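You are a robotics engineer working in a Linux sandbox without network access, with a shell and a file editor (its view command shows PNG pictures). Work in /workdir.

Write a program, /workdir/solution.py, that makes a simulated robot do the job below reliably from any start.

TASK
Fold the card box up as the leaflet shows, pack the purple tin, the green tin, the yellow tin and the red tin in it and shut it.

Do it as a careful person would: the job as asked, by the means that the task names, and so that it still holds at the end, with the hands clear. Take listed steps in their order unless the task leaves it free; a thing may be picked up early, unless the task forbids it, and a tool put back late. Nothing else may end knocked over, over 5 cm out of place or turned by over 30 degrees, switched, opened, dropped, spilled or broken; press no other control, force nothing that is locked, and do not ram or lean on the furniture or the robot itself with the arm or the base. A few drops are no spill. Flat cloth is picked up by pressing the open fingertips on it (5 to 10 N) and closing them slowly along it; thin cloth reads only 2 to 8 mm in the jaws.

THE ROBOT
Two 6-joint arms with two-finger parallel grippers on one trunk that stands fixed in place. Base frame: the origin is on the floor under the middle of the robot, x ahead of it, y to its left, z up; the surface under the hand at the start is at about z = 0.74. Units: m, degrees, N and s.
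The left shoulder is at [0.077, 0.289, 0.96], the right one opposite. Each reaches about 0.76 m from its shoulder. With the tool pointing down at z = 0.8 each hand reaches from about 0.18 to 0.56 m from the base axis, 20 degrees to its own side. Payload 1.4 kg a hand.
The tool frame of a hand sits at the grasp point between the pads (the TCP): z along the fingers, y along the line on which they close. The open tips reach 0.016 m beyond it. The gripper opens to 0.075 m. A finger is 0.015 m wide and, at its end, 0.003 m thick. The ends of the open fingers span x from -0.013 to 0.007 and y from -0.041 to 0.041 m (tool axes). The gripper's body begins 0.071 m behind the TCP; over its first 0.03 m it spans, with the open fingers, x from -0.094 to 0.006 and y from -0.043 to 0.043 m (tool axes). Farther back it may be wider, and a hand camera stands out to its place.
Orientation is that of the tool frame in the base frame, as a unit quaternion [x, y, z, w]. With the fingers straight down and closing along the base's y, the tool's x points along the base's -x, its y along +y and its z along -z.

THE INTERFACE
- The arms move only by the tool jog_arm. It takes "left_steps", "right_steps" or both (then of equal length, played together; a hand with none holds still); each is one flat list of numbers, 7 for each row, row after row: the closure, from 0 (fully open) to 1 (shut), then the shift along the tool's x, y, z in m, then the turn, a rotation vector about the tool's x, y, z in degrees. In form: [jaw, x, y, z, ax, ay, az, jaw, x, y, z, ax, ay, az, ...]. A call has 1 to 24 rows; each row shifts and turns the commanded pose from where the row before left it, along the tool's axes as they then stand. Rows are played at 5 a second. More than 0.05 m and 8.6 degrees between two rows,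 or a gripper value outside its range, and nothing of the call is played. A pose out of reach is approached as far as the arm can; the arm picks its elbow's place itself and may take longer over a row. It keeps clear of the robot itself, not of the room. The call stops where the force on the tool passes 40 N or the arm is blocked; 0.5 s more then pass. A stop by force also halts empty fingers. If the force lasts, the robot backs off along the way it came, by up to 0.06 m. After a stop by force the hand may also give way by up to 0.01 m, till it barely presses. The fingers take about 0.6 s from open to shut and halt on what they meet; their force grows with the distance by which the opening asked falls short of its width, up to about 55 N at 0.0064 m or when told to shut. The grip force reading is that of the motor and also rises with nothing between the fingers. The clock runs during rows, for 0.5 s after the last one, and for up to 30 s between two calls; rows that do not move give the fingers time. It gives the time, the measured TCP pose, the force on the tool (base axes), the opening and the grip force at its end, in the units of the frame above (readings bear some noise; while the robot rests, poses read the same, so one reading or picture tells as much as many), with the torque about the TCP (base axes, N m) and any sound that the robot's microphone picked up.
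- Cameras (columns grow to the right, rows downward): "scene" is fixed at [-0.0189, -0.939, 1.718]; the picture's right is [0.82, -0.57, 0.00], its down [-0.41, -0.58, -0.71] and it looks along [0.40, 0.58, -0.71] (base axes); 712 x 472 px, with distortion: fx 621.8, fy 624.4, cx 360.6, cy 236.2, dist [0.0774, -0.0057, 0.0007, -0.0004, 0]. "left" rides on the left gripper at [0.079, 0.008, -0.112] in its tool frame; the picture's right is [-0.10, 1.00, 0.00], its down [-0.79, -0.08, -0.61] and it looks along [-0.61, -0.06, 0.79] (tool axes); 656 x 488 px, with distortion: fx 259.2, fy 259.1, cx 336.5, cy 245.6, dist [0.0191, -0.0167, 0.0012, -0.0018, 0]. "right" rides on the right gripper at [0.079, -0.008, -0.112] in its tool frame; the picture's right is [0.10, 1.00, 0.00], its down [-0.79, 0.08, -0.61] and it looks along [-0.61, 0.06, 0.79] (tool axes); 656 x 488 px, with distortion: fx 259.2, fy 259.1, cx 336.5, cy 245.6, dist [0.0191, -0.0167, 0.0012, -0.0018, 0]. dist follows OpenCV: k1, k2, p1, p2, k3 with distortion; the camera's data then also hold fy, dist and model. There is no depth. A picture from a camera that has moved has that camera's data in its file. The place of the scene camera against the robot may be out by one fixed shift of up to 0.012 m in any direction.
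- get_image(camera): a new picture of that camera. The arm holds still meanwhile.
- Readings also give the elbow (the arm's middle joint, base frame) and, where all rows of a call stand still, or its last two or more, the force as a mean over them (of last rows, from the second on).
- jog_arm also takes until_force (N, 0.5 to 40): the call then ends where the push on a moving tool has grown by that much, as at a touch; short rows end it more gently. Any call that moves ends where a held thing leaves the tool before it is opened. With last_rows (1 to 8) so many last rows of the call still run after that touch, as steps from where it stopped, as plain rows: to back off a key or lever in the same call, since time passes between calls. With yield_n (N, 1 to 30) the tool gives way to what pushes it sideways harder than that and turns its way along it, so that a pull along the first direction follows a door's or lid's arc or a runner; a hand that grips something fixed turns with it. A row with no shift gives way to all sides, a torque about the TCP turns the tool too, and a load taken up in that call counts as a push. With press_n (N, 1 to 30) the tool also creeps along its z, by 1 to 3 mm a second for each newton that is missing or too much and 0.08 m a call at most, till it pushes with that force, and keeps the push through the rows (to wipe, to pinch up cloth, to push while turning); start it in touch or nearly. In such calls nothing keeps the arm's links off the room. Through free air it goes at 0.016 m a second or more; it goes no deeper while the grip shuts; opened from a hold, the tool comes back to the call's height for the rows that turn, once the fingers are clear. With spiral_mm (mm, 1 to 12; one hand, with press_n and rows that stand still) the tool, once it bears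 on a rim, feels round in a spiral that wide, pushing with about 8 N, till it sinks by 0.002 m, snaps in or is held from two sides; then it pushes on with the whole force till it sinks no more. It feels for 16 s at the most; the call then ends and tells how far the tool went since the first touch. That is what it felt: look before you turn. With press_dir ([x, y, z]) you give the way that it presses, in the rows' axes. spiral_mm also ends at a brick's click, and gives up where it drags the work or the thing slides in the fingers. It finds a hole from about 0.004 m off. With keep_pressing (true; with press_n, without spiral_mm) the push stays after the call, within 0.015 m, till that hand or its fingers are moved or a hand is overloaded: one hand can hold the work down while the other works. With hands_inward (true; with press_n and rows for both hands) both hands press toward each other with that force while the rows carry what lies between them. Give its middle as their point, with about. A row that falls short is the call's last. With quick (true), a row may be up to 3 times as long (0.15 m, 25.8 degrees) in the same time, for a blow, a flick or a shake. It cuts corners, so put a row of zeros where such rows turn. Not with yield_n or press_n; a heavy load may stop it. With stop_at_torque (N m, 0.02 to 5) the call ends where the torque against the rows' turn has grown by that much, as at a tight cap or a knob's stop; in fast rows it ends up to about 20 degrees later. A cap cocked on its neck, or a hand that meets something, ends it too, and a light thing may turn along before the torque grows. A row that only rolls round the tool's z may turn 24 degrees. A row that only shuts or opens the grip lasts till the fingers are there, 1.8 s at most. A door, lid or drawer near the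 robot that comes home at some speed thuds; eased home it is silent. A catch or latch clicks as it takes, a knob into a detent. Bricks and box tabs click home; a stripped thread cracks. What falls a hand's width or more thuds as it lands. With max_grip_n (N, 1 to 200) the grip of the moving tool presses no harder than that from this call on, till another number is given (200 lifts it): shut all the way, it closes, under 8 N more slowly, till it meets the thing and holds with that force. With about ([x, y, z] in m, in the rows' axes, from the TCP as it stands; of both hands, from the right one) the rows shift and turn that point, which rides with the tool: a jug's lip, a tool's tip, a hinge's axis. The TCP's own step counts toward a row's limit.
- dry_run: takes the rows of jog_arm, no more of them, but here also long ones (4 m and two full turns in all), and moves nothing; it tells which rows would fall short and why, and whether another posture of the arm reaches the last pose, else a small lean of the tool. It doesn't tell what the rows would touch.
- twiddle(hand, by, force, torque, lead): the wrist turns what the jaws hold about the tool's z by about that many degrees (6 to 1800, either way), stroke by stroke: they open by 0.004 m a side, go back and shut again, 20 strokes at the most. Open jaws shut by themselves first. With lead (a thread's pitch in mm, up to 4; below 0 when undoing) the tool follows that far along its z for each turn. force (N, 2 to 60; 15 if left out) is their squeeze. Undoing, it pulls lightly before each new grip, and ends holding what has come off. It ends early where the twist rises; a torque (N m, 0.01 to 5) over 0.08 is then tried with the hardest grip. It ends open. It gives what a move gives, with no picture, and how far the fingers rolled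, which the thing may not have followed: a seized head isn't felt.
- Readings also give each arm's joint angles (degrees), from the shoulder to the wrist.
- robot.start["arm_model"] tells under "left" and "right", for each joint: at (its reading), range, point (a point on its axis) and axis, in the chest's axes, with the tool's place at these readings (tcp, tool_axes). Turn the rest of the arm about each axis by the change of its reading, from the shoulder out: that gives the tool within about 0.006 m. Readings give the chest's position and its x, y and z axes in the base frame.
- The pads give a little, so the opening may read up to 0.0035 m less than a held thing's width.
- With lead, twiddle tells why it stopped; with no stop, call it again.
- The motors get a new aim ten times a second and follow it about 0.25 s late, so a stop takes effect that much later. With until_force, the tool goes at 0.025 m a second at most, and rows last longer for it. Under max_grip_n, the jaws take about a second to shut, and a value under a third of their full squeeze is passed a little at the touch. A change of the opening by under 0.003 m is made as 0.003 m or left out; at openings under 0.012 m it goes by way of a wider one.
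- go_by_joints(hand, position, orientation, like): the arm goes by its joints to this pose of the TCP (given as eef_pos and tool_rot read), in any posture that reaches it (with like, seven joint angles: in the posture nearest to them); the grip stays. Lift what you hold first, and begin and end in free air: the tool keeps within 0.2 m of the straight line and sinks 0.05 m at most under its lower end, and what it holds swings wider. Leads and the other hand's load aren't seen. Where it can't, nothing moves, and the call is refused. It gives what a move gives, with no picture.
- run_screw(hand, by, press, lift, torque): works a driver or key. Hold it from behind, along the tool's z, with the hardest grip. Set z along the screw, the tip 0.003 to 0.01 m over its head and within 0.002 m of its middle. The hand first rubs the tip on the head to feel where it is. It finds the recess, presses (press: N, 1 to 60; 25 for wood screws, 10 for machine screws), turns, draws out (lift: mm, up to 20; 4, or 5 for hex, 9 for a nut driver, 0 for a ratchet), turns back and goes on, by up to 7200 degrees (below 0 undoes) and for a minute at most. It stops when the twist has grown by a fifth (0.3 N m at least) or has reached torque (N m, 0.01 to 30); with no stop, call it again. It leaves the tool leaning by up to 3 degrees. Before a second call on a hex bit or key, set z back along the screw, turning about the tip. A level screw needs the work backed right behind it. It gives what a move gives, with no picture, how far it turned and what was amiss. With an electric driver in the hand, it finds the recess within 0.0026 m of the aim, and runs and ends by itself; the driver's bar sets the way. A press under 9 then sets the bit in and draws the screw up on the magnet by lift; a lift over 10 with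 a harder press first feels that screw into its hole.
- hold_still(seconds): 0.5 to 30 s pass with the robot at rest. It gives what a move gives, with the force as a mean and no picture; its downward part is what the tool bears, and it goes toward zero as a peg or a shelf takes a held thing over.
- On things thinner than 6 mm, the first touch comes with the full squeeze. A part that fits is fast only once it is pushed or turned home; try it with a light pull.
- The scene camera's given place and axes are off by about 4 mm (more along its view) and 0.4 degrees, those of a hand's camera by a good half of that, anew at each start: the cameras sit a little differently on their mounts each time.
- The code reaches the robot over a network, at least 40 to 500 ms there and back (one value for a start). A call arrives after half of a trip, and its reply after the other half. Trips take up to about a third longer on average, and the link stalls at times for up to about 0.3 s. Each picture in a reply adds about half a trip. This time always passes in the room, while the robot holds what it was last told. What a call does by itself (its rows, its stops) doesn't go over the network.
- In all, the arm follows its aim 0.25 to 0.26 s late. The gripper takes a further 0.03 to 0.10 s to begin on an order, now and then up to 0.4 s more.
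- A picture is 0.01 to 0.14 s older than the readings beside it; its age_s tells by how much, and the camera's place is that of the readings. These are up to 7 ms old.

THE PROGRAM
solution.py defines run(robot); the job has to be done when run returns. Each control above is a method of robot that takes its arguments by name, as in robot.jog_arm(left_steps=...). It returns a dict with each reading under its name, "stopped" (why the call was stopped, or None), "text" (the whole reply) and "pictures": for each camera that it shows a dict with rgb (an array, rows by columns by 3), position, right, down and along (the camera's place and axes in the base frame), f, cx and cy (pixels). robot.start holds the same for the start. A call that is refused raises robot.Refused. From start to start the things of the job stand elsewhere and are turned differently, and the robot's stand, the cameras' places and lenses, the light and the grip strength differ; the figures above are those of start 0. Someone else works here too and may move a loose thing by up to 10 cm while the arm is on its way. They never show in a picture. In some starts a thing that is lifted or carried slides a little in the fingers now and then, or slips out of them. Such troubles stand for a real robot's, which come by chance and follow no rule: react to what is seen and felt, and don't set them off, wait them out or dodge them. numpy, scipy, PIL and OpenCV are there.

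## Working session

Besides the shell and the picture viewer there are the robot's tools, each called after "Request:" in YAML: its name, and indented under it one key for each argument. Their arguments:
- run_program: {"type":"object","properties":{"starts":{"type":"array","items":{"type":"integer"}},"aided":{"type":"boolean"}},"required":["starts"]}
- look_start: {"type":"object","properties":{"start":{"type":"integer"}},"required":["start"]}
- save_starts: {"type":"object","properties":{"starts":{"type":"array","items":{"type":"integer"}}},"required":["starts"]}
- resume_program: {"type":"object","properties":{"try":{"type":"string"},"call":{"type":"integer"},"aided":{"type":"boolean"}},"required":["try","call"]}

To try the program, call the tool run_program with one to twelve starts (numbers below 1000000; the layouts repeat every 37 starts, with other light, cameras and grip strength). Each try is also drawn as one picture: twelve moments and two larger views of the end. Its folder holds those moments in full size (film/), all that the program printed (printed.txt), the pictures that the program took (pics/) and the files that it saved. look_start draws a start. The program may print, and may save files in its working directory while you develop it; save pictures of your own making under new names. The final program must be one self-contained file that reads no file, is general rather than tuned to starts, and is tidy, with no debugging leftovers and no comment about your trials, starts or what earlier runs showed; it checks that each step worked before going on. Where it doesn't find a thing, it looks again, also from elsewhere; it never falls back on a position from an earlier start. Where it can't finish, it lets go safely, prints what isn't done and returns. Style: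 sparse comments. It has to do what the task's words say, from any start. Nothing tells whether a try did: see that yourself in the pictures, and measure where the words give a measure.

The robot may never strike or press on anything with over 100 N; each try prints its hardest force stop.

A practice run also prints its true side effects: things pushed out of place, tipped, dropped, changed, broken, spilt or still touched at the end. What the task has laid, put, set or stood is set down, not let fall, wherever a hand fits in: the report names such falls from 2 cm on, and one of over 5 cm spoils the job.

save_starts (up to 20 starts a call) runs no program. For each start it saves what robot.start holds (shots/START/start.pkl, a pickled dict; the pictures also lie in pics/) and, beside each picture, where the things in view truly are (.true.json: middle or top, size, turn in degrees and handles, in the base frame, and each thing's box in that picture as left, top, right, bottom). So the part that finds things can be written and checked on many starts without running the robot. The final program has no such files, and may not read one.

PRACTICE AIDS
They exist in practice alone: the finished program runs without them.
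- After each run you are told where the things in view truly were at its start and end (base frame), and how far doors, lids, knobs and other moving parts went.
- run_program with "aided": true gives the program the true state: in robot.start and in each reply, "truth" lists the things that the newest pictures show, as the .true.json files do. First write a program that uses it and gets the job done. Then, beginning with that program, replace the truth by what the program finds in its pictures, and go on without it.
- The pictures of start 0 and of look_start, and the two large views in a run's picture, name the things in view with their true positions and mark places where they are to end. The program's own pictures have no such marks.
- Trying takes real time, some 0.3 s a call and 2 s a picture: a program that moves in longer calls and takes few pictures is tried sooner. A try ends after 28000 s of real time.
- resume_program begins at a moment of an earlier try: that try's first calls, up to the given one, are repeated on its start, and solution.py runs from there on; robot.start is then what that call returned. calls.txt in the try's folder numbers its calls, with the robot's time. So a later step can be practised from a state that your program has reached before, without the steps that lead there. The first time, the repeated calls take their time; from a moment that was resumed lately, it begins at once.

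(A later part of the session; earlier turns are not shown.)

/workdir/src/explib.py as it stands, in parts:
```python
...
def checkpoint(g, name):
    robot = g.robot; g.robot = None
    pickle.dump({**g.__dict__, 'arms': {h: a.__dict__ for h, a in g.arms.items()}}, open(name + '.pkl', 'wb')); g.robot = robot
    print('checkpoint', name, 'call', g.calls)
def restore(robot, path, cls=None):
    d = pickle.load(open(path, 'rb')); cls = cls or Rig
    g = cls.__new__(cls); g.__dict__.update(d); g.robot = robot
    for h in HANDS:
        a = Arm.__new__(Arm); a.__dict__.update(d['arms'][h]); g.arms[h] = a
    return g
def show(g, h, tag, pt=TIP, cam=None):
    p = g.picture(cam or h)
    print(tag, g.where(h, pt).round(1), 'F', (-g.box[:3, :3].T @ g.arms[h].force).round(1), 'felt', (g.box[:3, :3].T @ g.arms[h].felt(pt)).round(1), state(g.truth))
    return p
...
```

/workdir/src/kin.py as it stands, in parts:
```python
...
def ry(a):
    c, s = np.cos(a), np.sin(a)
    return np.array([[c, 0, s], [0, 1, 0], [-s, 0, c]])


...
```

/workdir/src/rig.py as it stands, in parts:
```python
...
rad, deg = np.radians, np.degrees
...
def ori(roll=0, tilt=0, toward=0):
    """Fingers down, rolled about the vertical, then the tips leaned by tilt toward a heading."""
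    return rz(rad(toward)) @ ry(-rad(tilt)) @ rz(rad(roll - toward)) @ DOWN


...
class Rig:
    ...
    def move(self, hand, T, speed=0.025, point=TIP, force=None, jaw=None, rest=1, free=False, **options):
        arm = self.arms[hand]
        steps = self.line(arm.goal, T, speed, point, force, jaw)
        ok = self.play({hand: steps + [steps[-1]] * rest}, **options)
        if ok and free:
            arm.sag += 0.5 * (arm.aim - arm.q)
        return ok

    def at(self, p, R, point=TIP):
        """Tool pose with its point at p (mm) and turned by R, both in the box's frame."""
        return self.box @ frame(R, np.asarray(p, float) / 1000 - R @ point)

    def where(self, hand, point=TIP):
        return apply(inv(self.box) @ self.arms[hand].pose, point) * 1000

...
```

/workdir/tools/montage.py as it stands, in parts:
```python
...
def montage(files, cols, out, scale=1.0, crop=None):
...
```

```bash
cd /workdir; cat src/flat.py src/explib.py tools/mk.sh tmp/e4.py
```

```text
import cv2
HALF_OUTLINE = [(0, 194.5), (31, 194.5), (32, 197.3), (63, 197.3), (64, 194.5), (80.5, 194.5), (83, 139), (88, 139), None,
                (89.5, 143.4), (125.5, 143.4), (135.7, 124), (135.7, 83.8), (137.7, 83.8), (137.7, -83.8), (135.7, -83.8),
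                (135.7, -124), (125.5, -143.4), (89.5, -143.4), None, (83, -144.5), (93, -149), (104, -159), (113, -170),
                (120, -183), (124.3, -191), (124.3, -279.5), (83, -294), None, (76, -302), (65, -344.5), (0, -344.5)]
HALF_SLOT = [(29, 78), (29, 82.5), (65.5, 82.5), (65.5, 78)]

def samples(line, step=4.0):
    P, N = [], []
    for a, b in zip(line[:-1], line[1:]):
        if a is None or b is None: continue
        a, b = np.array(a, float), np.array(b, float); L = np.linalg.norm(b - a)
        n = int(L / step)
        for i in range(n):
            p = a + (b - a) * (i + 0.5) / n; t = (b - a) / L
            for m in (1, -1):
                P.append([m * p[0], p[1], 3.0]); N.append([-m * t[1], t[0], 0])
    return np.array(P) / 1000, np.array(N)
RIM, RIM_N = samples(HALF_OUTLINE)

def cam_pose(p):
    R = np.array([p['right'], p['down'], p['along']], float).T
    u, _, v = np.linalg.svd(R)
    return frame(u @ v, p['position'])

def project(p, X):
    z = np.maximum(X[..., 2], 1e-3)
    x, y = X[..., 0] / z, X[..., 1] / z
    k1, k2, p1, p2, k3 = p['dist']
    r2 = np.minimum(x * x + y * y, 3.0)
    g = 1 + r2 * (k1 + r2 * (k2 + r2 * k3))
    u = x * g + 2 * p1 * x * y + p2 * (r2 + 2 * x * x)
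    v = y * g + p1 * (r2 + 2 * y * y) + 2 * p2 * x * y
    return np.stack([p['f'] * u + p['cx'], p['fy'] * v + p['cy']], -1)

def sample(im, uv):
    uv = uv.astype(np.float32)
    s = uv.shape[:-1]
    uv = uv.reshape(s[0], -1, 2)
    return cv2.remap(im, uv[..., 0], uv[..., 1], cv2.INTER_LINEAR, borderMode=cv2.BORDER_CONSTANT, borderValue=np.nan).reshape(s)

def twist(v): return frame(rotmat(v[3:]), v[:3])

def fit_flat(p, V, mask=None, ranges=(30, 20, 12, 8, 5, 3, 3)):
    """V: box frame in camera frame"""
    rgb = p['rgb'].astype(np.float32)
    sm = cv2.GaussianBlur(rgb, (0, 0), 0.8)
    F = np.log(sm[..., 0] + 8) - np.log(sm[..., 2] + 8)
    g = project(p, apply(V, np.array([[x, y, 0.003] for x in np.linspace(-.08, .08, 9) for y in np.linspace(-.28, .16, 20)])))
    lum = sm.sum(2)
    f = sample(F, g); l = sample(lum, g); ok = np.isfinite(f) & (l > 0.6 * np.nanpercentile(l, 80))
    card = np.median(f[ok])
    Cs = np.exp(-((F - card) / 0.22) ** 2).astype(np.float32)
    dark = cv2.dilate((lum < 0.42 * np.median(l[ok])).astype(np.uint8), np.ones((1, 1)))
    dark = cv2.dilate(cv2.morphologyEx(dark, cv2.MORPH_OPEN, np.ones((7, 7))), np.ones((7, 7)))
    if mask is not None: dark |= mask
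    Cs[dark > 0] = np.nan
    rel = sm[..., 0] - sm[..., 2] * np.exp(card - 0.5)
    rel = (rel / np.median(sample(rel, g)[ok])).astype(np.float32); rel[dark > 0] = np.nan
    V0 = V.copy()
    for R in ranges:
        X = apply(V, RIM); uv = project(p, X)
        t = project(p, apply(V, RIM + 0.001 * np.cross(RIM_N, [0, 0, 1]))) - uv
        n = np.c_[t[:, 1], -t[:, 0]]; n /= np.linalg.norm(n, axis=1)[:, None] + 1e-9
        n *= np.sign(((project(p, apply(V, RIM + 0.001 * RIM_N)) - uv) * n).sum(1))[:, None]
        w = 4 if R > 3 else 2
        s = np.arange(-R - w, R + w + .1, 0.5)
        prof = sample(Cs if R > 3 else rel, uv[:, None] + n[:, None] * s[None, :, None])
        k = 2 * w
        step = sum(prof[:, k - i:len(s) - k - i] - prof[:, k + i:len(s) - k + i] for i in range(1, k + 1)) / k
        step = np.nan_to_num(step, nan=-1)
        j = step.argmax(1); best = step.max(1); d = s[k:-k][j]
        good = (best > 0.35) & (X[:, 2] > 0.03) & (j > 0) & (j < step.shape[1] - 1)
        if good.sum() < 20: return None
        target = uv + n * d[:, None]
        for it in range(4):
            X = apply(V, RIM); uv = project(p, X)
            r = ((target - uv) * n).sum(1)
            J = np.stack([((project(p, apply(twist(e * 1e-4), X)) - uv) * n).sum(1) / 1e-4 for e in np.eye(6)], 1)
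            W = good / (1 + (r / max(0.7, R / 5)) ** 2) ** 2
            D = V @ inv(V0); e0 = np.r_[D[:3, 3], rotvec(D[:3, :3])]
            pr = np.array([1 / 0.015] * 3 + [1 / 0.07] * 3) ** 2 * max(1, R / 3) ** 2
            H = J.T @ (J * W[:, None]) + np.diag(pr)
            V = twist(np.linalg.solve(H, J.T @ (W * r) - pr * e0)) @ V
    inl = good & (abs(r) < 1.5)
    return V, inl.sum(), np.sqrt(np.mean(r[inl] ** 2)), np.linalg.inv(H)
import pickle, os
def truthbox(tr):
    t = [t for t in tr if t['name'] == 'card box'][0]
    return frame(rz(rad(t['yaw'] - 180)), [*t['centre'][:2], TABLE])
ABBR = lambda n: ''.join(w[0] for w in n.split()[2:]) + (n.split()[-1][1] if len(n.split()) < 4 else '')
def state(tr):
    o = []
    for t in tr or []:
        if t['name'] == 'card box': o.insert(0, 'box%s %d t%s' % (t['centre'], t['yaw'], t['tilt']))
        elif 'now' in t and abs(t['now']) > 0.5: o.append('%s=%.0f' % (ABBR(t['name']), t['now']))
    return ' '.join(o)
def checkpoint(g, name):
    robot = g.robot; g.robot = None
    pickle.dump({**g.__dict__, 'arms': {h: a.__dict__ for h, a in g.arms.items()}}, open(name + '.pkl', 'wb')); g.robot = robot
    print('checkpoint', name, 'call', g.calls)
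def restore(robot, path, cls=None):
    d = pickle.load(open(path, 'rb')); cls = cls or Rig
    g = cls.__new__(cls); g.__dict__.update(d); g.robot = robot
    for h in HANDS:
        a = Arm.__new__(Arm); a.__dict__.update(d['arms'][h]); g.arms[h] = a
    return g
def show(g, h, tag, pt=TIP, cam=None):
    p = g.picture(cam or h)
    print(tag, g.where(h, pt).round(1), 'F', (-g.box[:3, :3].T @ g.arms[h].force).round(1), 'felt', (g.box[:3, :3].T @ g.arms[h].felt(pt)).round(1), state(g.truth))
    return p
def calibrate(g):
    park = {h: frame(DOWN, [0.3, 0.33 * SIDE[h], 0.97]) for h in HANDS}
    for h, o in (('right', 'left'), ('left', 'right')):
        g.move(o, park[o], free=True); s = -SIDE[h]
        for p, R in (([0, -20 * s, 170], ori(0, 10, 30 * s)), ([0, -20 * s, 120], ori(70 * s, 25, 70 * s)), ([-20, -30 * s, 60], ori(100 * s, 10, 0)),
                     ([0, -10 * s, 70], ori(40 * s, 35, 90 * s)), ([20, -40 * s, 140], ori(-10 * s, 25, 0)), ([10, -60 * s, 60], ori(-50 * s, 15, 60 * s))):
            g.move(h, g.at(p, R), free=True); f = g.survey(h)
        g.move(h, g.at([0, -60 * s, 170], DOWN), free=True)
    print('box', g.box[:2, 3].round(4), deg(np.arctan2(g.box[1, 0], g.box[0, 0])).round(1), [deg(a.cal[:6]).round(1) for a in g.arms.values()], [deg(a.sag).round(2) for a in g.arms.values()])
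#!/bin/bash
cd /workdir; cat src/kin.py src/flat.py src/rig.py src/explib.py "$@" > solution.py; python3 -m py_compile solution.py
def run(robot):
    g=restore(robot,'/workdir/runs/010_start1/hold.pkl')
    Y=-40; X=g.box[:3,:3]
    g.move('left',g.arms['left'].goal,force=X@[-5,0,-15])
    for N,step,lean,tilt in((10,3,12,28),(10,3,25,28),(14,2,12,28)):
        R=ry(-rad(lean))@ori(90,tilt,90); PAD=np.array([0.007,0,0.016]); PAD[1]=0.0375 if (R@[0,1,0])[0]<0 else -0.0375
        g.move('right',g.at([-146,Y,20],R,PAD),free=True,point=PAD)
        g.move('right',g.at([-140,Y,2.4+lean*.05],R,PAD),speed=0.004,point=PAD)
        g.move('right',g.at([-135,Y,2.2+lean*.05],R,PAD),speed=0.002,point=PAD,force=X@[4,0,-4]); show(g,'right','at',PAD)
        def arc(a): return [-85-51*np.cos(rad(a)),Y,2.2+51*np.sin(rad(a))]
        g.play({'right':[Step(g.at(arc(0),R,PAD),X@[n,0,-3],PAD) for n in (N*.7,N,N)]+[Step(g.at(arc(a),R,PAD),X@[N*np.cos(rad(a))+3*np.sin(rad(a)),0,3-N*np.sin(rad(a))],PAD) for a in np.arange(step,24.1,step)]}); show(g,'right',24,PAD)
        g.move('right',g.at([-155,Y,25],R,PAD),point=PAD); show(g,'right','off',PAD)
```

View /workdir/start0/pics/000_scene.png

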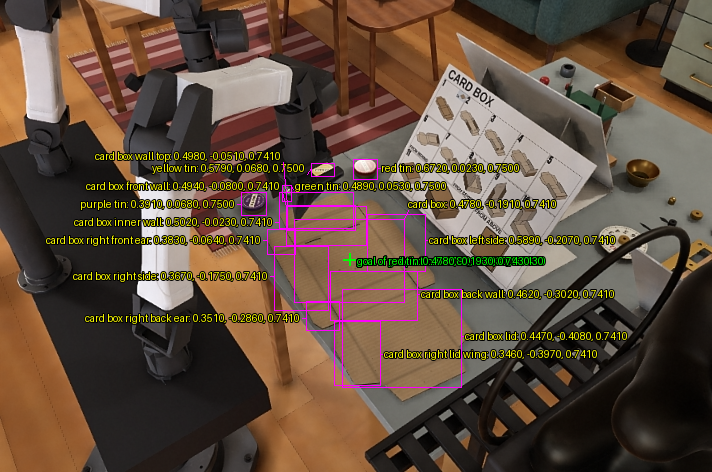

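```bash
cd /workdir; cat shots/1/pics/000_scene.true.json | python3 -c "
import json,sys
d=json.load(sys.stdin)
for t in (d if isinstance(d,list) else d.get('things',d)): print(json.dumps(t)[:700])
"; cat tools/dev.py; ls runs/012_start1 runs/012_start1/*; cat runs/011_start1/printed.txt
```

```text
{"name": "card box", "centre": [0.372, -0.068, 0.741], "size": [0.173, 0.173, 0.003], "yaw": 170.0, "tilt": 0, "foot_top_z": [0.74, 0.743], "box": [365, 243, 472, 317]}
{"name": "purple tin", "centre": [0.247, 0.244, 0.75], "size": [0.055, 0.055, 0.02], "yaw": 68.0, "tilt": 0, "foot_top_z": [0.74, 0.76], "box": [283, 205, 307, 226]}
{"name": "card box inside", "top": [0.372, -0.07, 0.743], "size": [0.146, 0.136], "yaw": 170.0}
{"name": "green tin", "centre": [0.344, 0.269, 0.75], "size": [0.055, 0.055, 0.02], "yaw": -8.0, "tilt": 0, "foot_top_z": [0.74, 0.76], "box": [314, 187, 333, 207]}
{"name": "yellow tin", "centre": [0.422, 0.243, 0.75], "size": [0.055, 0.055, 0.02], "yaw": -84.0, "tilt": 0, "foot_top_z": [0.74, 0.76]}
{"name": "red tin", "centre": [0.509, 0.229, 0.75], "size": [0.055, 0.055, 0.02], "yaw": -97.0, "tilt": 0, "foot_top_z": [0.74, 0.76], "box": [387, 181, 403, 195]}
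{"name": "card box right side", "centre": [0.262, -0.049, 0.741], "moves": "turns", "axis": [0.17, 0.99, 0.0], "pivot": [0.287, -0.054, 0.741], "now": 0.0, "shut_open": [90.0, 0.0], "box": [365, 267, 393, 323]}
{"name": "card box right front ear", "centre": [0.281, 0.061, 0.741], "handles": [[0.289, 0.083, 0.741]], "moves": "turns", "axis": [0.99, -0.17, 0.0], "pivot": [0.275, 0.033, 0.741], "now": -0.0, "shut_open": [90.0, 0.0]}
{"name": "card box front wall", "centre": [0.392, 0.042, 0.741], "moves": "turns", "axis": [0.99, -0.17, 0.0], "pivot": [0.387, 0.017, 0.741], "now": -0.0, "shut_open": [90.0, 0.0], "box": [366, 229, 433, 260]}
{"name": "card box wall top", "centre": [0.396, 0.071, 0.741], "moves": "turns", "axis": [0.99, -0.17, 0.0], "pivot": [0.396, 0.067, 0.741], "now": -0.0, "shut_open": [90.0, 0.0], "box": [368, 227, 422, 243]}
{"name": "card box right back ear", "centre": [0.243, -0.16, 0.741], "handles": [[0.244, -0.182, 0.741]], "moves": "turns", "axis": [-0.99, 0.17, 0.0], "pivot": [0.247, -0.131, 0.741], "now": 0.0, "shut_open": [90.0, 0.0], "box": [371, 316, 404, 344]}
{"name": "card box inner wall", "centre": [0.401, 0.099, 0.741], "handles": [[0.404, 0.116, 0.741]], "moves": "turns", "axis": [0.99, -0.17, 0.0], "pivot": [0.397, 0.074, 0.741], "now": -0.0, "shut_open": [90.0, 0.0], "box": [368, 215, 421, 241]}
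{"name": "card box back wall", "centre": [0.353, -0.179, 0.741], "moves": "turns", "axis": [-0.99, 0.17, 0.0], "pivot": [0.358, -0.154, 0.741], "now": -0.0, "shut_open": [90.0, 0.0], "box": [394, 294, 484, 337]}
{"name": "card box left side", "centre": [0.483, -0.087, 0.741], "moves": "turns", "axis": [-0.17, -0.99, 0.0], "pivot": [0.458, -0.083, 0.741], "now": 0.0, "shut_open": [90.0, 0.0], "box": [435, 238, 492, 293]}
{"name": "card box left front ear", "centre": [0.502, 0.023, 0.741], "handles": [[0.496, 0.048, 0.741]], "moves": "turns", "axis": [0.99, -0.17, 0.0], "pivot": [0.498, -0.006, 0.741], "now": -0.0, "shut_open": [90.0, 0.0], "box": [423, 223, 453, 243]}
{"name": "card box right lid wing", "centre": [0.234, -0.27, 0.741], "handles": [[0.217, -0.28, 0.741]], "moves": "turns", "axis": [0.17, 0.99, 0.0], "pivot": [0.254, -0.271, 0.741], "now": 0.0, "shut_open": [90.0, 0.0], "box": [399, 337, 441, 398]}
import json, numpy as np, cv2, pickle
from scipy.spatial.transform import Rotation as Rot
def loadpic(path):
    p=json.load(open(path.replace('.png','.json')))
    p={k:(np.array(v) if isinstance(v,list) else v) for k,v in p.items()}
    p['rgb']=cv2.imread(path)[:,:,::-1].copy()
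    return p
def truth(s):
    T={}
    for c in ('scene','left','right'):
        for t in json.load(open(f'/workdir/shots/{s%37}/pics/000_{c}.true.json'))['things']: T[t['name']]=t
    return T
def boxpose(T):
    b=T['card box']; c=np.array(b['centre']); a=np.radians(b['yaw']-180)
    num=0;den=0
    for n,m in (('card box inner wall',(0,169.5)),('card box back wall',(0,-112.3)),('card box lid',(0,-219.4)),('card box right front ear',(-112.1,112.2)),('card box right back ear',(-112.1,-112.2)),('card box front wall',(0,112.3)),('card box right side',(-112.2,0)),('card box left side',(112.2,0))):
        if n in T:
            d=(np.array(T[n]['centre'])-c)[:2]*1000
            num+=m[0]*d[1]-m[1]*d[0]; den+=m[0]*d[0]+m[1]*d[1]
    a=np.arctan2(num,den)
    return c,a
def K(p): return np.array([[p['f'],0,p['cx']],[0,p['fy'],p['cy']],[0,0,1.]])
def proj(p,P,R=None,t=None):
    R=np.array([p['right'],p['down'],p['along']]) if R is None else R
    t=p['position'] if t is None else t
    X=(np.asarray(P,float).reshape(-1,3)-t)@R.T
    return cv2.projectPoints(X,np.zeros(3),np.zeros(3),K(p),np.array(p['dist'],float))[0][:,0]
runs/012_start1/calls.txt
runs/012_start1/film.png
runs/012_start1/printed.txt
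runs/012_start1/solution.py

runs/012_start1:
calls.txt
film
film.png
pics
printed.txt
solution.py

runs/012_start1/film:
00_64s.png
01_70s.png
02_70s.png
03_75s.png
04_81s.png
05_81s.png
06_86s.png
07_86s.png
08_91s.png
09_97s.png
10_97s.png
11_97s.png

runs/012_start1/pics:
047_left.json
047_left.png
053_right.json
053_right.png
055_right.json
055_right.png
058_right.json
058_right.png
063_right.json
063_right.png
065_right.json
065_right.png
067_right.json
067_right.png
072_right.json
072_right.png
075_right.json
075_right.png
078_right.json
078_right.png
down [-142.3  -39.8    2.7] F [ 1.7 -0.2 -1.4] felt [-0.3  1.7 -4.6] box[0.372, -0.069, 0.741] 170 t0
at [-137.3  -39.2    3.2] F [ 1.3  1.  -0.5] felt [-0.1 -0.4 -0.5] box[0.373, -0.069, 0.741] 170 t0
push [-135.4  -40.2    2.2] F [ 5.3  2.8 -1.8] felt [ 3.5  0.9 -4.2] box[0.373, -0.069, 0.741] 170 t0
3 [-134.5  -39.6    5.2] F [3.1 0.2 3.2] felt [ 3.4  0.5 -0.3] box[0.373, -0.069, 0.741] 170 t0 rs=3
6 [-134.6  -39.7    8.6] F [ 3.1 -0.8  2.2] felt [ 3.4  0.6 -1.1] box[0.373, -0.069, 0.741] 170 t0 rs=5
12 [-121.1  -31.8   15.8] F [0.8 0.1 1.9] felt [-0.  -4.1  8.2] box[0.373, -0.069, 0.741] 170 t0 rs=1
20 [-117.1  -31.6   22.7] F [-1.1  0.3  1.1] felt [-0.6 -4.6  9.2] box[0.373, -0.069, 0.741] 170 t0 rs=1
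off [-153.1  -37.9   26.3] F [-0.2 -2.1  1.8] felt [-0.3 -0.  -2.1] box[0.373, -0.069, 0.741] 170 t0 rs=1
down [-144.3  -40.5    1.7] F [-0.2  1.6 -7.5] felt [ 0.1 -0.6  2.1] box[0.373, -0.069, 0.741] 170 t0 rs=1
at [-138.6  -39.2    2.8] F [ 1.4  0.1 -0.5] felt [ 0.2 -0.8  0.7] box[0.373, -0.069, 0.741] 170 t0 rs=1
push [-133.7  -39.7    3.3] F [ 7.9  1.4 -0.4] felt [  6.1   4.2 -12.8] box[0.373, -0.069, 0.741] 170 t0 rs=1
3 [-133.1  -39.4    5.5] F [ 7.1 -0.2  3.2] felt [ 6.1  1.8 -4.1] box[0.373, -0.069, 0.741] 170 t0 rs=3
6 [-132.9  -39.3    7.3] F [6.8 0.6 2.9] felt [ 6.  -0.8  3.3] box[0.373, -0.069, 0.741] 170 t0 rs=5
12 [-113.6  -30.9   16.1] F [0.5 0.5 1.4] felt [ 0.9 -3.1  7. ] box[0.373, -0.069, 0.741] 170 t0
20 [-106.9  -26.2   25.2] F [0.1 0.4 1.6] felt [-0.5 -4.8  8.6] box[0.373, -0.069, 0.741] 170 t0
off [-150.8  -37.4   25.8] F [-1.4 -1.5  2.1] felt [-0.9 -0.1 -1.4] box[0.373, -0.069, 0.741] 170 t0
down [-145.1  -42.2    1.7] F [  1.5   4.4 -12.7] felt [ 1.1  2.4 -5.8] box[0.373, -0.069, 0.741] 170 t0
at [-143.8  -42.5    1.9] F [  4.5   4.9 -10.9] felt [ 2.5  3.6 -9.8] box[0.373, -0.069, 0.741] 170 t0
push [-133.3  -42.4    2.6] F [ 5.5  2.2 -3.4] felt [  7.3   4.2 -11.7] box[0.373, -0.069, 0.741] 170 t0
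3 [-132.9  -41.8    4.5] F [4.  1.4 2.7] felt [ 4.8 -1.7  7.3] box[0.373, -0.069, 0.741] 170 t0 rs=2
6 [-133.   -41.7    6.4] F [5.4 1.3 4.4] felt [ 4.2 -3.5 12.4] box[0.373, -0.069, 0.741] 170 t0 rs=3
12 [-131.9  -41.9   11.6] F [ 7.4 -0.2  4.3] felt [ 3.9 -4.3 14.2] box[0.373, -0.069, 0.741] 170 t0 rs=9
20 [-107.5  -27.8   27. ] F [0.3 0.5 1.6] felt [-2.4 -5.3 10.9] box[0.374, -0.069, 0.741] 170 t0
off [-152.5  -38.4   26.1] F [-0.8 -1.9  1.5] felt [-0.8 -0.4 -0.1] box[0.374, -0.069, 0.741] 170 t0
```

```bash
cd /workdir; ls runs/003_start3/pics runs/004_start1/pics | head -40; cat runs/012_start1/printed.txt; cat tools/montage.py
```

```text
runs/003_start3/pics:
000_left.json
000_left.png
000_right.json
000_right.png
000_scene.json
000_scene.png
007_right.json
007_right.png
009_right.json
009_right.png
011_right.json
011_right.png
013_right.json
013_right.png
016_right.json
016_right.png
020_left.json
020_left.png
022_left.json
022_left.png
024_left.json
024_left.png
027_left.json
027_left.png
028_right.json
028_right.png
029_scene.json
029_scene.png

runs/004_start1/pics:
000_left.json
000_left.png
000_right.json
000_right.png
000_scene.json
000_scene.png
005_left.json
005_left.png
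008_left.json
at [-135.9  -43.5    1.9] F [ 5.7  2.4 -7.1] felt [ 3.6  1.  -4.4] box[0.372, -0.069, 0.741] 170 t0
24 [-96.9 -30.5  31.1] F [ 0.3 -0.5  1.4] felt [-4.2 -6.5 14.8] box[0.373, -0.069, 0.741] 171 t0
off [-151.2  -38.2   24.7] F [-0.4 -1.6  0. ] felt [-3.1 -5.1 12.8] box[0.373, -0.069, 0.741] 171 t0
STOP right hand out of reach, approached as far as the arm can: row 1 (row 1: the arm would meet the robot's body; short by 0.004 m and 7.0 degrees)
at [-145.6  -42.4   21.8] F [ 0.9  1.2 -0.6] felt [  57.2  105.9 -300.1] box[0.373, -0.069, 0.741] 171 t0
24 [-111.8  -36.5   46.6] F [0.7 0.3 1.6] felt [  67.5   72.  -194.7] box[0.373, -0.069, 0.741] 171 t0
STOP right hand out of reach, approached as far as the arm can: row 1 (row 1: the arm would meet the robot's body; short by 0.009 m and 1.0 degrees)
off [-150.7  -37.5   48.1] F [-1.1 -1.9  0.5] felt [-0.  -0.8  1.2] box[0.373, -0.069, 0.741] 171 t0
at [-135.   -43.9    2.1] F [ 3.6  1.6 -3.3] felt [ 3.2  1.3 -5. ] box[0.373, -0.069, 0.741] 171 t0
24 [-86.7 -29.4  35.7] F [0.5 0.2 2.7] felt [ 1.8  0.3 -2.5] box[0.375, -0.07, 0.741] 171 t0
off [-151.8  -37.6   27.6] F [-1.2 -1.1  1.8] felt [  1.2   5.4 -15.1] box[0.375, -0.07, 0.741] 171 t0
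import sys, cv2, numpy as np
def montage(files, cols, out, scale=1.0, crop=None):
    ims=[]
    for f in files:
        im=cv2.imread(f) if isinstance(f,str) else f
        if crop: im=im[crop[1]:crop[3],crop[0]:crop[2]]
        im=cv2.resize(im,None,fx=scale,fy=scale,interpolation=cv2.INTER_AREA if scale<1 else cv2.INTER_CUBIC)
        if isinstance(f,str):
            cv2.putText(im,f[-26:],(3,12),0,0.4,(0,255,255),1)
        ims.append(im)
    h=max(i.shape[0] for i in ims); w=max(i.shape[1] for i in ims)
    rows=(len(ims)+cols-1)//cols
    M=np.zeros((rows*h,cols*w,3),np.uint8)
    for k,i in enumerate(ims):
        M[k//cols*h:k//cols*h+i.shape[0],k%cols*w:k%cols*w+i.shape[1]]=i
    cv2.imwrite(out,M)
if __name__=='__main__':
    montage(sys.argv[4:],int(sys.argv[2]),sys.argv[1],float(sys.argv[3]))
```

View /workdir/runs/012_start1/pics/053_right.png

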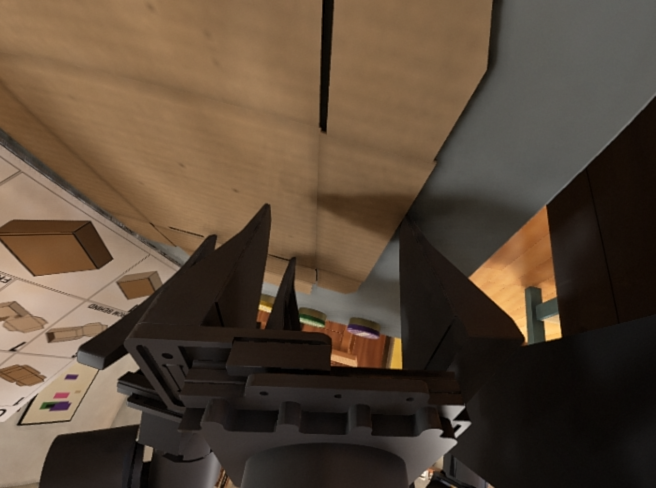

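```bash
cd /workdir; python3 tools/montage.py tmp/m.png 2 1.0 runs/003_start3/pics/013_right.png runs/003_start3/pics/016_right.png runs/003_start3/pics/024_left.png runs/003_start3/pics/027_left.png
```

```text
(no output)
```

View /workdir/tmp/m.png

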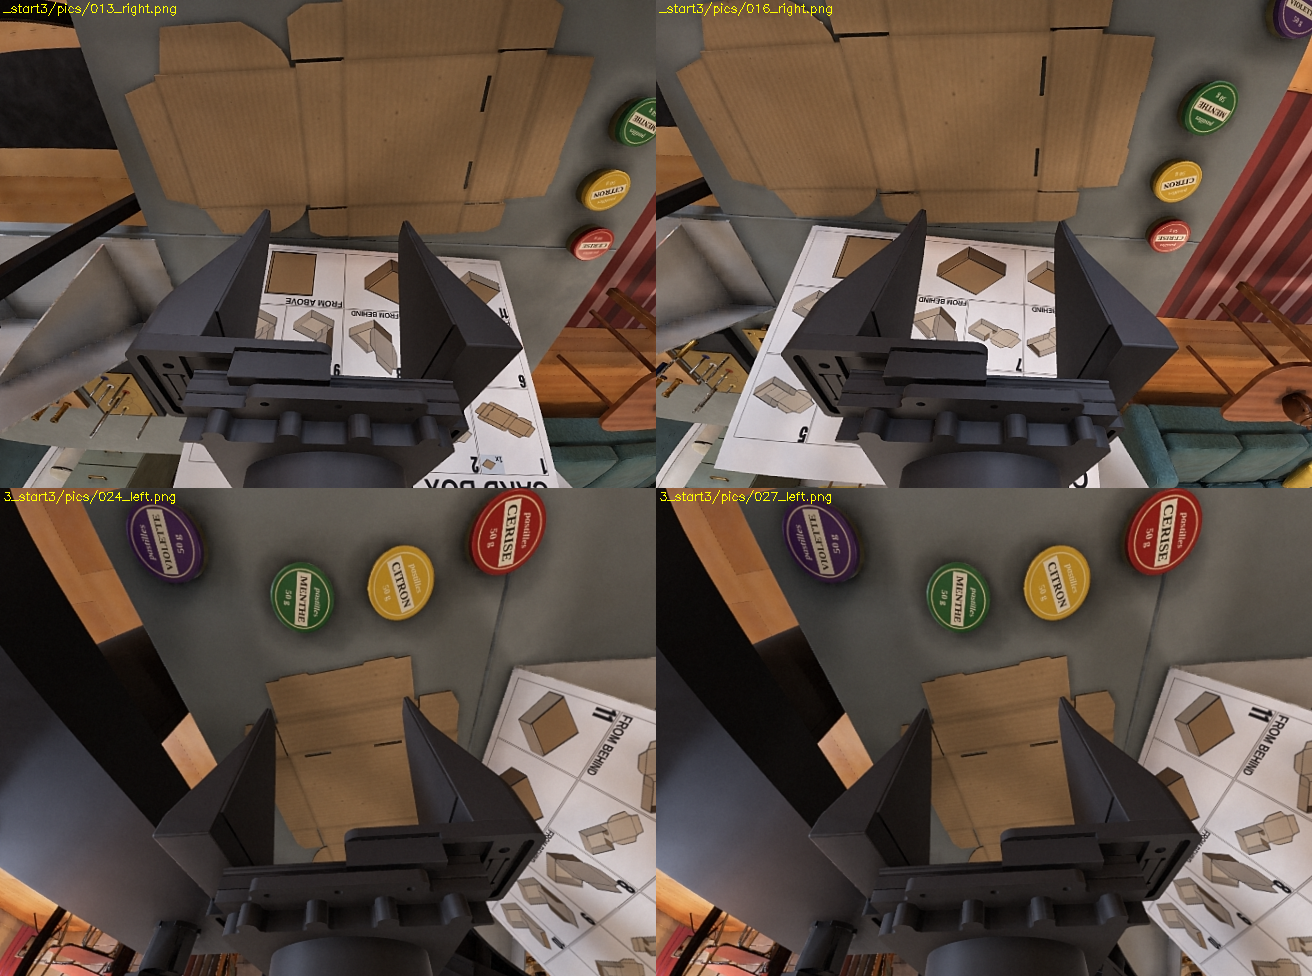

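```bash
cd /workdir; ls runs/010_start1 runs/009_start1; cat runs/010_start1/printed.txt | head; cat tmp/e3.py; sed -n 28,40p runs/010_start1/calls.txt | cut -c1-200
```

```text
runs/009_start1:
calls.txt
film
film.png
log.pkl
pics
printed.txt
solution.py

runs/010_start1:
calls.txt
film
film.png
hold.pkl
pics
printed.txt
solution.py
/workdir/runs/010_start1 True
box [ 0.3622 -0.0637] -9.8 [array([ 0.9, -1.1,  1.5,  2.1,  1.8,  4.5]), array([-0.7, -0.4,  0.4,  2.5, -1.9,  1.4])] [array([-0.06,  0.19, -0.24,  0.2 , -0.08, -0.06]), array([ 0.24,  0.08, -0.16,  0.37, -0.05, -0.03])]
above [-30.2  55.2   9.8] F [ 0.5  0.5 -1. ] felt [ 0.2 -1.4 -2. ] box[0.372, -0.068, 0.741] 170 t0
touch [-31.3  54.2   7.7] F [  3.3  -4.8 -15.5] felt [  2.1  -5.7 -12. ] box[0.372, -0.068, 0.741] 170 t0
hold [-34.4  56.7   4.5] F [  2.6  -4.3 -27.1] felt [  1.2  -2.5 -19.5] box[0.372, -0.068, 0.741] 170 t0
checkpoint hold call 36
12 [-145.7  -39.9   12.5] F [-0.1  0.  -1.3] felt [-0.5  2.4 -5.7] box[0.372, -0.069, 0.741] 170 t0
   vis [-145.7  -41.6   12.7] 109
8 [-145.4  -39.9    8.9] F [ 0.1 -0.2 -1.2] felt [ -0.5   4.6 -11.7] box[0.373, -0.069, 0.741] 170 t0
   vis [-145.5  -40.6    9.4] 102
def run(robot):
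    print(os.getcwd(), os.path.exists('/workdir/NOTES.md'))
    g=Rig(robot); g.box=truthbox(robot.start['truth'])
    calibrate(g)
    RL=ori(-90,35,-90)
    g.move('right',g.at([-110,-80,150],ori(90)),jaw=0)
    g.move('left',g.at([-30,55,60],RL),jaw=0,free=True); g.move('left',g.at([-30,55,10],RL),speed=0.01,free=True); show(g,'left','above')
    g.move('left',g.at([-30,55,3],RL),speed=0.005); show(g,'left','touch')
    g.move('left',g.at([-30,55,3],RL),force=[0,0,-15],rest=2); show(g,'left','hold')
    checkpoint(g,'hold')
    R=ry(-rad(4))@ori(90,28,90); PAD=np.array([0.007,0,0.016]); PAD[1]=0.0375 if (R@[0,1,0])[0]<0 else -0.0375
    g.move('right',g.at([-146,-40,30],R,PAD),free=True)
    for z in (12,8,6,4,2,0,-2):
        g.move('right',g.at([-146,-40,z],R,PAD),speed=0.005,rest=2); p=show(g,'right',z,PAD)
        a=g.arms['right']; f=fit_flat(p,inv(a.camera(a.q))@g.box)
        if f: print('   vis',(apply(inv(f[0])@inv(a.camera(a.q))@a.pose,PAD)*1000).round(1),f[1])
28 51.7 s jog_arm
29 55.0 s jog_arm
30 58.8 s jog_arm
31 60.9 s jog_arm
32 61.1 s get_image
33 62.6 s jog_arm
34 62.8 s get_image
35 64.3 s jog_arm
36 64.5 s get_image
37 66.6 s jog_arm
38 68.5 s jog_arm
39 68.7 s get_image
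40 70.2 s jog_arm
```

```bash
cd /workdir; cat > tmp/e5.py <<'EOF'
def run(robot):
    g=restore(robot,'/workdir/runs/010_start1/hold.pkl')
    X=g.box[:3,:3]; r=g.arms['right']
    g.move('left',g.at([-30,55,60],ori(-90,35,-90)))
    g.move('left',g.at([-100,170,50],ori(-90,35,-90)),free=True)
    g.move('right',g.at([-103,-20,30],ori(90)),free=True)
    checkpoint(g,'free')
    Y=-20
    def pin(): return np.array([-0.003,-r.width/2-0.003,0.016])
    def pout(): return np.array([-0.003,r.width/2,0.016])
    R=ry(-rad(3))@ori(90)
    g.move('right',g.at([-141,Y,10],R,pout()),free=True,point=pout()); show(g,'right','above',pout(),'left')
    g.move('right',g.at([-141,Y,2],R,pout()),point=pout(),force=X@[0,0,-8],speed=0.004); show(g,'right','down',pout(),'left')
    g.move('right',r.goal,force=X@[0,0,-15],point=pin(),jaw=1,rest=6,max_grip_n=12); show(g,'right','squeeze',pout(),'left'); print(r.width, g.where('right',pin()))
    P=g.where('right',pin()); P[2]=5
    for b in (0,3,6,10,15,20,25,30,35,40):
        R=ry(rad(b))@ori(90)
        g.move('right',g.at(P,R,pin()),point=pin(),force=X@[0,0,-20],rest=2); show(g,'right',b,pout(),'left'); print('   w',r.width,g.where('right',pin()).round(1))
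    g.move('right',r.goal,jaw=0,rest=4); show(g,'right','open',pout(),'left')
    g.move('right',g.at([-100,Y,90],ori(90))); show(g,'right','off',pout(),'left')
EOF
tools/mk.sh tmp/e5.py
```

```text
(no output)
```

Request:
resume_program:
  try: "010_start1"
  call: 36
  aided: true

```text
start 1: the program ran to its end; ended at 100 s after 33 calls; force stops 0; side effects: none; picture: runs/013_start1/film.png
truly, at the start (base frame, m): card box middle [0.372, -0.068, 0.741], turned 170.0 degrees; purple tin middle [0.247, 0.244, 0.75], turned 68.0 degrees; card box inside top [0.372, -0.07, 0.743], turned 170.0 degrees; green tin middle [0.344, 0.269, 0.75], turned -8.0 degrees; yellow tin middle [0.422, 0.243, 0.75], turned -84.0 degrees; red tin middle [0.509, 0.229, 0.75], turned -97.0 degrees; card box right side middle [0.262, -0.049, 0.741], turned to 0.0 degrees (shut 90.0, open 0.0); card box right front ear middle [0.281, 0.061, 0.741], turned to -0.0 degrees (shut 90.0, open 0.0); card box front wall middle [0.392, 0.042, 0.741], turned to -0.0 degrees (shut 90.0, open 0.0); card box wall top middle [0.396, 0.071, 0.741], turned to -0.0 degrees (shut 90.0, open 0.0); card box right back ear middle [0.243, -0.16, 0.741], turned to 0.0 degrees (shut 90.0, open 0.0); card box inner wall middle [0.401, 0.099, 0.741], turned to -0.0 degrees (shut 90.0, open 0.0); card box back wall middle [0.353, -0.179, 0.741], turned to -0.0 degrees (shut 90.0, open 0.0); card box left side middle [0.483, -0.087, 0.741], turned to 0.0 degrees (shut 90.0, open 0.0); card box left front ear middle [0.502, 0.023, 0.741], turned to -0.0 degrees (shut 90.0, open 0.0); card box right lid wing middle [0.234, -0.27, 0.741], turned to 0.0 degrees (shut 90.0, open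 0.0)
truly, at the end (base frame, m): card box middle [0.375, -0.071, 0.742], turned 171.0 degrees; purple tin middle [0.247, 0.244, 0.75], turned 68.0 degrees; card box inside top [0.375, -0.073, 0.743], turned 171.0 degrees; red tin middle [0.509, 0.229, 0.75], turned -97.0 degrees; card box right front ear middle [0.283, 0.058, 0.743], turned to 0.0 degrees (shut 90.0, open 0.0); card box right side middle [0.264, -0.053, 0.743], turned to 3.4 degrees (shut 90.0, open 0.0); card box inner wall middle [0.403, 0.096, 0.742], turned to -0.0 degrees (shut 90.0, open 0.0); card box wall top middle [0.398, 0.068, 0.742], turned to -0.0 degrees (shut 90.0, open 0.0); card box right back ear middle [0.246, -0.163, 0.743], turned to 0.0 degrees (shut 90.0, open 0.0); card box front wall middle [0.393, 0.039, 0.742], turned to 0.1 degrees (shut 90.0, open 0.0); card box back wall middle [0.357, -0.182, 0.741], turned to -0.0 degrees (shut 90.0, open 0.0); card box right lid wing middle [0.238, -0.274, 0.742], turned to 0.0 degrees (shut 90.0, open 0.0); card box left front ear middle [0.504, 0.021, 0.742], turned to 0.0 degrees (shut 90.0, open 0.0); card box left side middle [0.486, -0.09, 0.742], turned to 0.0 degrees (shut 90.0, open 0.0); card box lid middle [0.339, -0.288, 0.741], turned to 0.0 degrees (shut 90.0, open 0.0); card box left back ear middle [0.467, -0.2, 0.742], turned to 0.0 degrees (shut 90.0, open 0.0)
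truly, parts that move: card box right side turns from 90 (shut) to 0 (open) degrees: 0 at the start, 0 to 14.5 on the way, 3.4 at the end; card box right front ear turns from 90 (shut) to 0 (open) degrees: -0 at the start, -0 to -0 on the way, 0 at the end; card box front wall turns from 90 (shut) to 0 (open) degrees: -0 at the start, -0 to 0.1 on the way, 0.1 at the end; card box wall top turns from 90 (shut) to 0 (open) degrees: -0 at the start, -0 to -0 on the way, -0 at the end; card box right back ear turns from 90 (shut) to 0 (open) degrees: 0 at the start, 0 to 0 on the way, 0 at the end; card box inner wall turns from 90 (shut) to 0 (open) degrees: -0 at the start, -0 to -0 on the way, -0 at the end; card box back wall turns from 90 (shut) to 0 (open) degrees: -0 at the start, -0 to -0 on the way, -0 at the end; card box left side turns from 90 (shut) to 0 (open) degrees: 0 at the start, 0 to 0 on the way, 0 at the end
checkpoint free call 39
above [-142.8  -21.9   10.4] F [-0.7 -0.5 -0.2] felt [ 0.4  0.  -1.9] box[0.372, -0.068, 0.742] 170 t0
down [-141.2  -20.9    2.3] F [ -0.1   1.2 -13.3] felt [ 0.3  0.1 -8.3] box[0.372, -0.068, 0.742] 170 t0
squeeze [-141.2  -20.6    1.9] F [ -0.4  -0.6 -20.1] felt [ -3.7   0.1 -17.4] box[0.372, -0.068, 0.741] 170 t0
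0.0648 [-73.46783643 -21.21092141   3.92693545]
0 [-140.5  -21.1    3. ] F [  1.1  -0.3 -17.4] felt [ -6.6   0.6 -16.6] box[0.372, -0.068, 0.741] 170 t0 rs=2
   w 0.0644 [-73.1 -22.    3.6]
3 [-139.7  -21.2    6.6] F [  0.9  -0.4 -19. ] felt [ -5.9   0.8 -13.4] box[0.372, -0.068, 0.741] 170 t0 rs=5
   w 0.0618 [-75.  -21.8   3.7]
6 [-138.8  -21.6   10. ] F [  2.   -1.2 -20.7] felt [ -5.3   0.9 -13.8] box[0.372, -0.068, 0.741] 170 t0 rs=9
   w 0.0618 [-74.3 -22.3   3.5]
10 [-137.3  -21.7   15.1] F [  2.   -0.7 -19.2] felt [ -4.7   0.7 -15.4] box[0.372, -0.068, 0.741] 170 t0 rs=14
   w 0.0588 [-76.5 -22.6   3.9]
15 [-119.2  -21.    13.9] F [  0.2  -0.6 -18.3] felt [ -3.4   1.  -11.6] box[0.37, -0.067, 0.741] 170 t0 rs=3
   w 0.0348 [-82.7 -20.8   4.3]
20 [-90.6 -20.3   5.9] F [  0.2   0.2 -13.5] felt [-0.4  1.  -9.8] box[0.366, -0.066, 0.741] 171 t0 rs=3
   w 0.0 [-87.8 -20.3   4.9]
25 [-87.1 -21.5   5.1] F [  5.6   0.6 -15. ] felt [  4.5   0.1 -12.2] box[0.366, -0.066, 0.741] 171 t0 rs=3
   w 0.0 [-84.4 -21.6   3.7]
30 [-86.7 -21.5   5. ] F [  6.4   1.2 -14.1] felt [ 8.3  1.3 -4.7] box[0.366, -0.066, 0.741] 171 t0 rs=3
   w 0.0 [-84.1 -21.6   3.4]
35 [-84.3 -21.4   5.3] F [  7.4   1.1 -13.9] felt [ 7.2  1.1 -8.7] box[0.368, -0.066, 0.741] 171 t0 rs=3
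   w 0.0 [-81.9 -21.5   3.5]
40 [-82.4 -21.2   5.1] F [  7.4   1.6 -14.5] felt [  7.2   1.3 -10.1] box[0.37, -0.066, 0.741] 171 t0 rs=3
   w 0.0 [-80.1 -21.2   3.1]
open [-128.2  -18.1   62.2] F [  1.8  -5.7 -12. ] felt [ 5.5 -2.8 -7.5] box[0.372, -0.068, 0.741] 171 t0 rs=3
off [-137.4  -21.1   89.7] F [-0.8 -1.   1. ] felt [0.6 0.3 2. ] box[0.375, -0.071, 0.742] 171 t0 rs=3
```

```bash
cd /workdir; ls runs/013_start1/pics/*.png | head -20; python3 - <<'EOF'
import sys,glob; sys.path.insert(0,'tools')
from montage import montage
f=sorted(glob.glob('runs/013_start1/pics/*left.png'))
montage(f[:9],3,'tmp/m.png',1.6,crop=(200,60,480,250))
EOF
```

```text
runs/013_start1/pics/047_left.png
runs/013_start1/pics/053_left.png
runs/013_start1/pics/055_left.png
runs/013_start1/pics/058_left.png
runs/013_start1/pics/060_left.png
runs/013_start1/pics/062_left.png
runs/013_start1/pics/065_left.png
runs/013_start1/pics/067_left.png
runs/013_start1/pics/069_left.png
runs/013_start1/pics/072_left.png
runs/013_start1/pics/074_left.png
runs/013_start1/pics/076_left.png
runs/013_start1/pics/079_left.png
runs/013_start1/pics/081_left.png
runs/013_start1/pics/084_left.png
runs/013_start1/pics/086_left.png
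```

View /workdir/tmp/m.png

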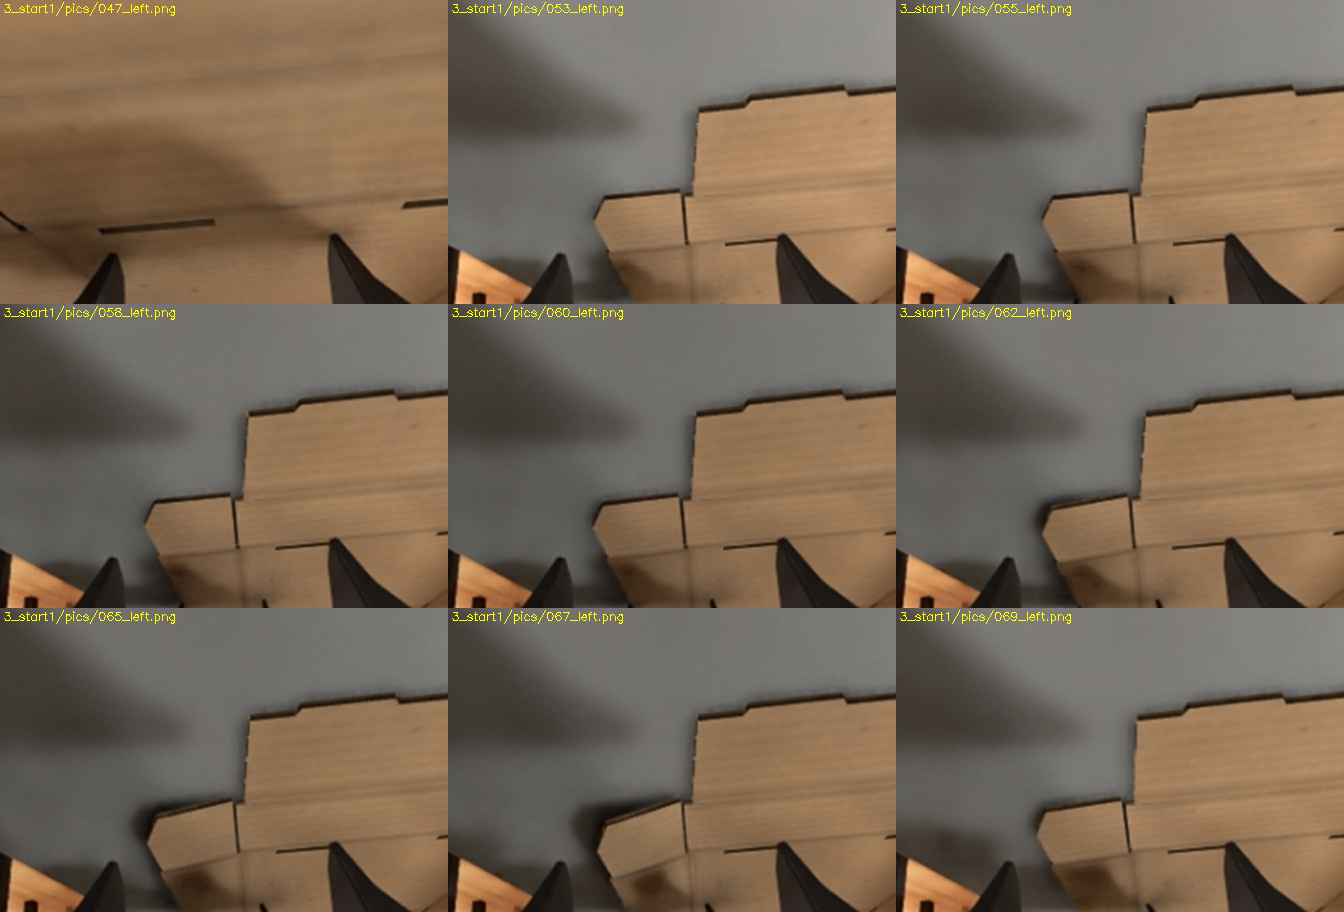

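```bash
cd /workdir; python3 - <<'EOF'
import sys,glob; sys.path.insert(0,'tools')
from montage import montage
f=sorted(glob.glob('runs/013_start1/pics/*left.png'))
montage([f[i] for i in (2,3,4,6,7,8)],3,'tmp/m.png',3,crop=(250,190,400,330))
EOF
```

```text
(no output)
```

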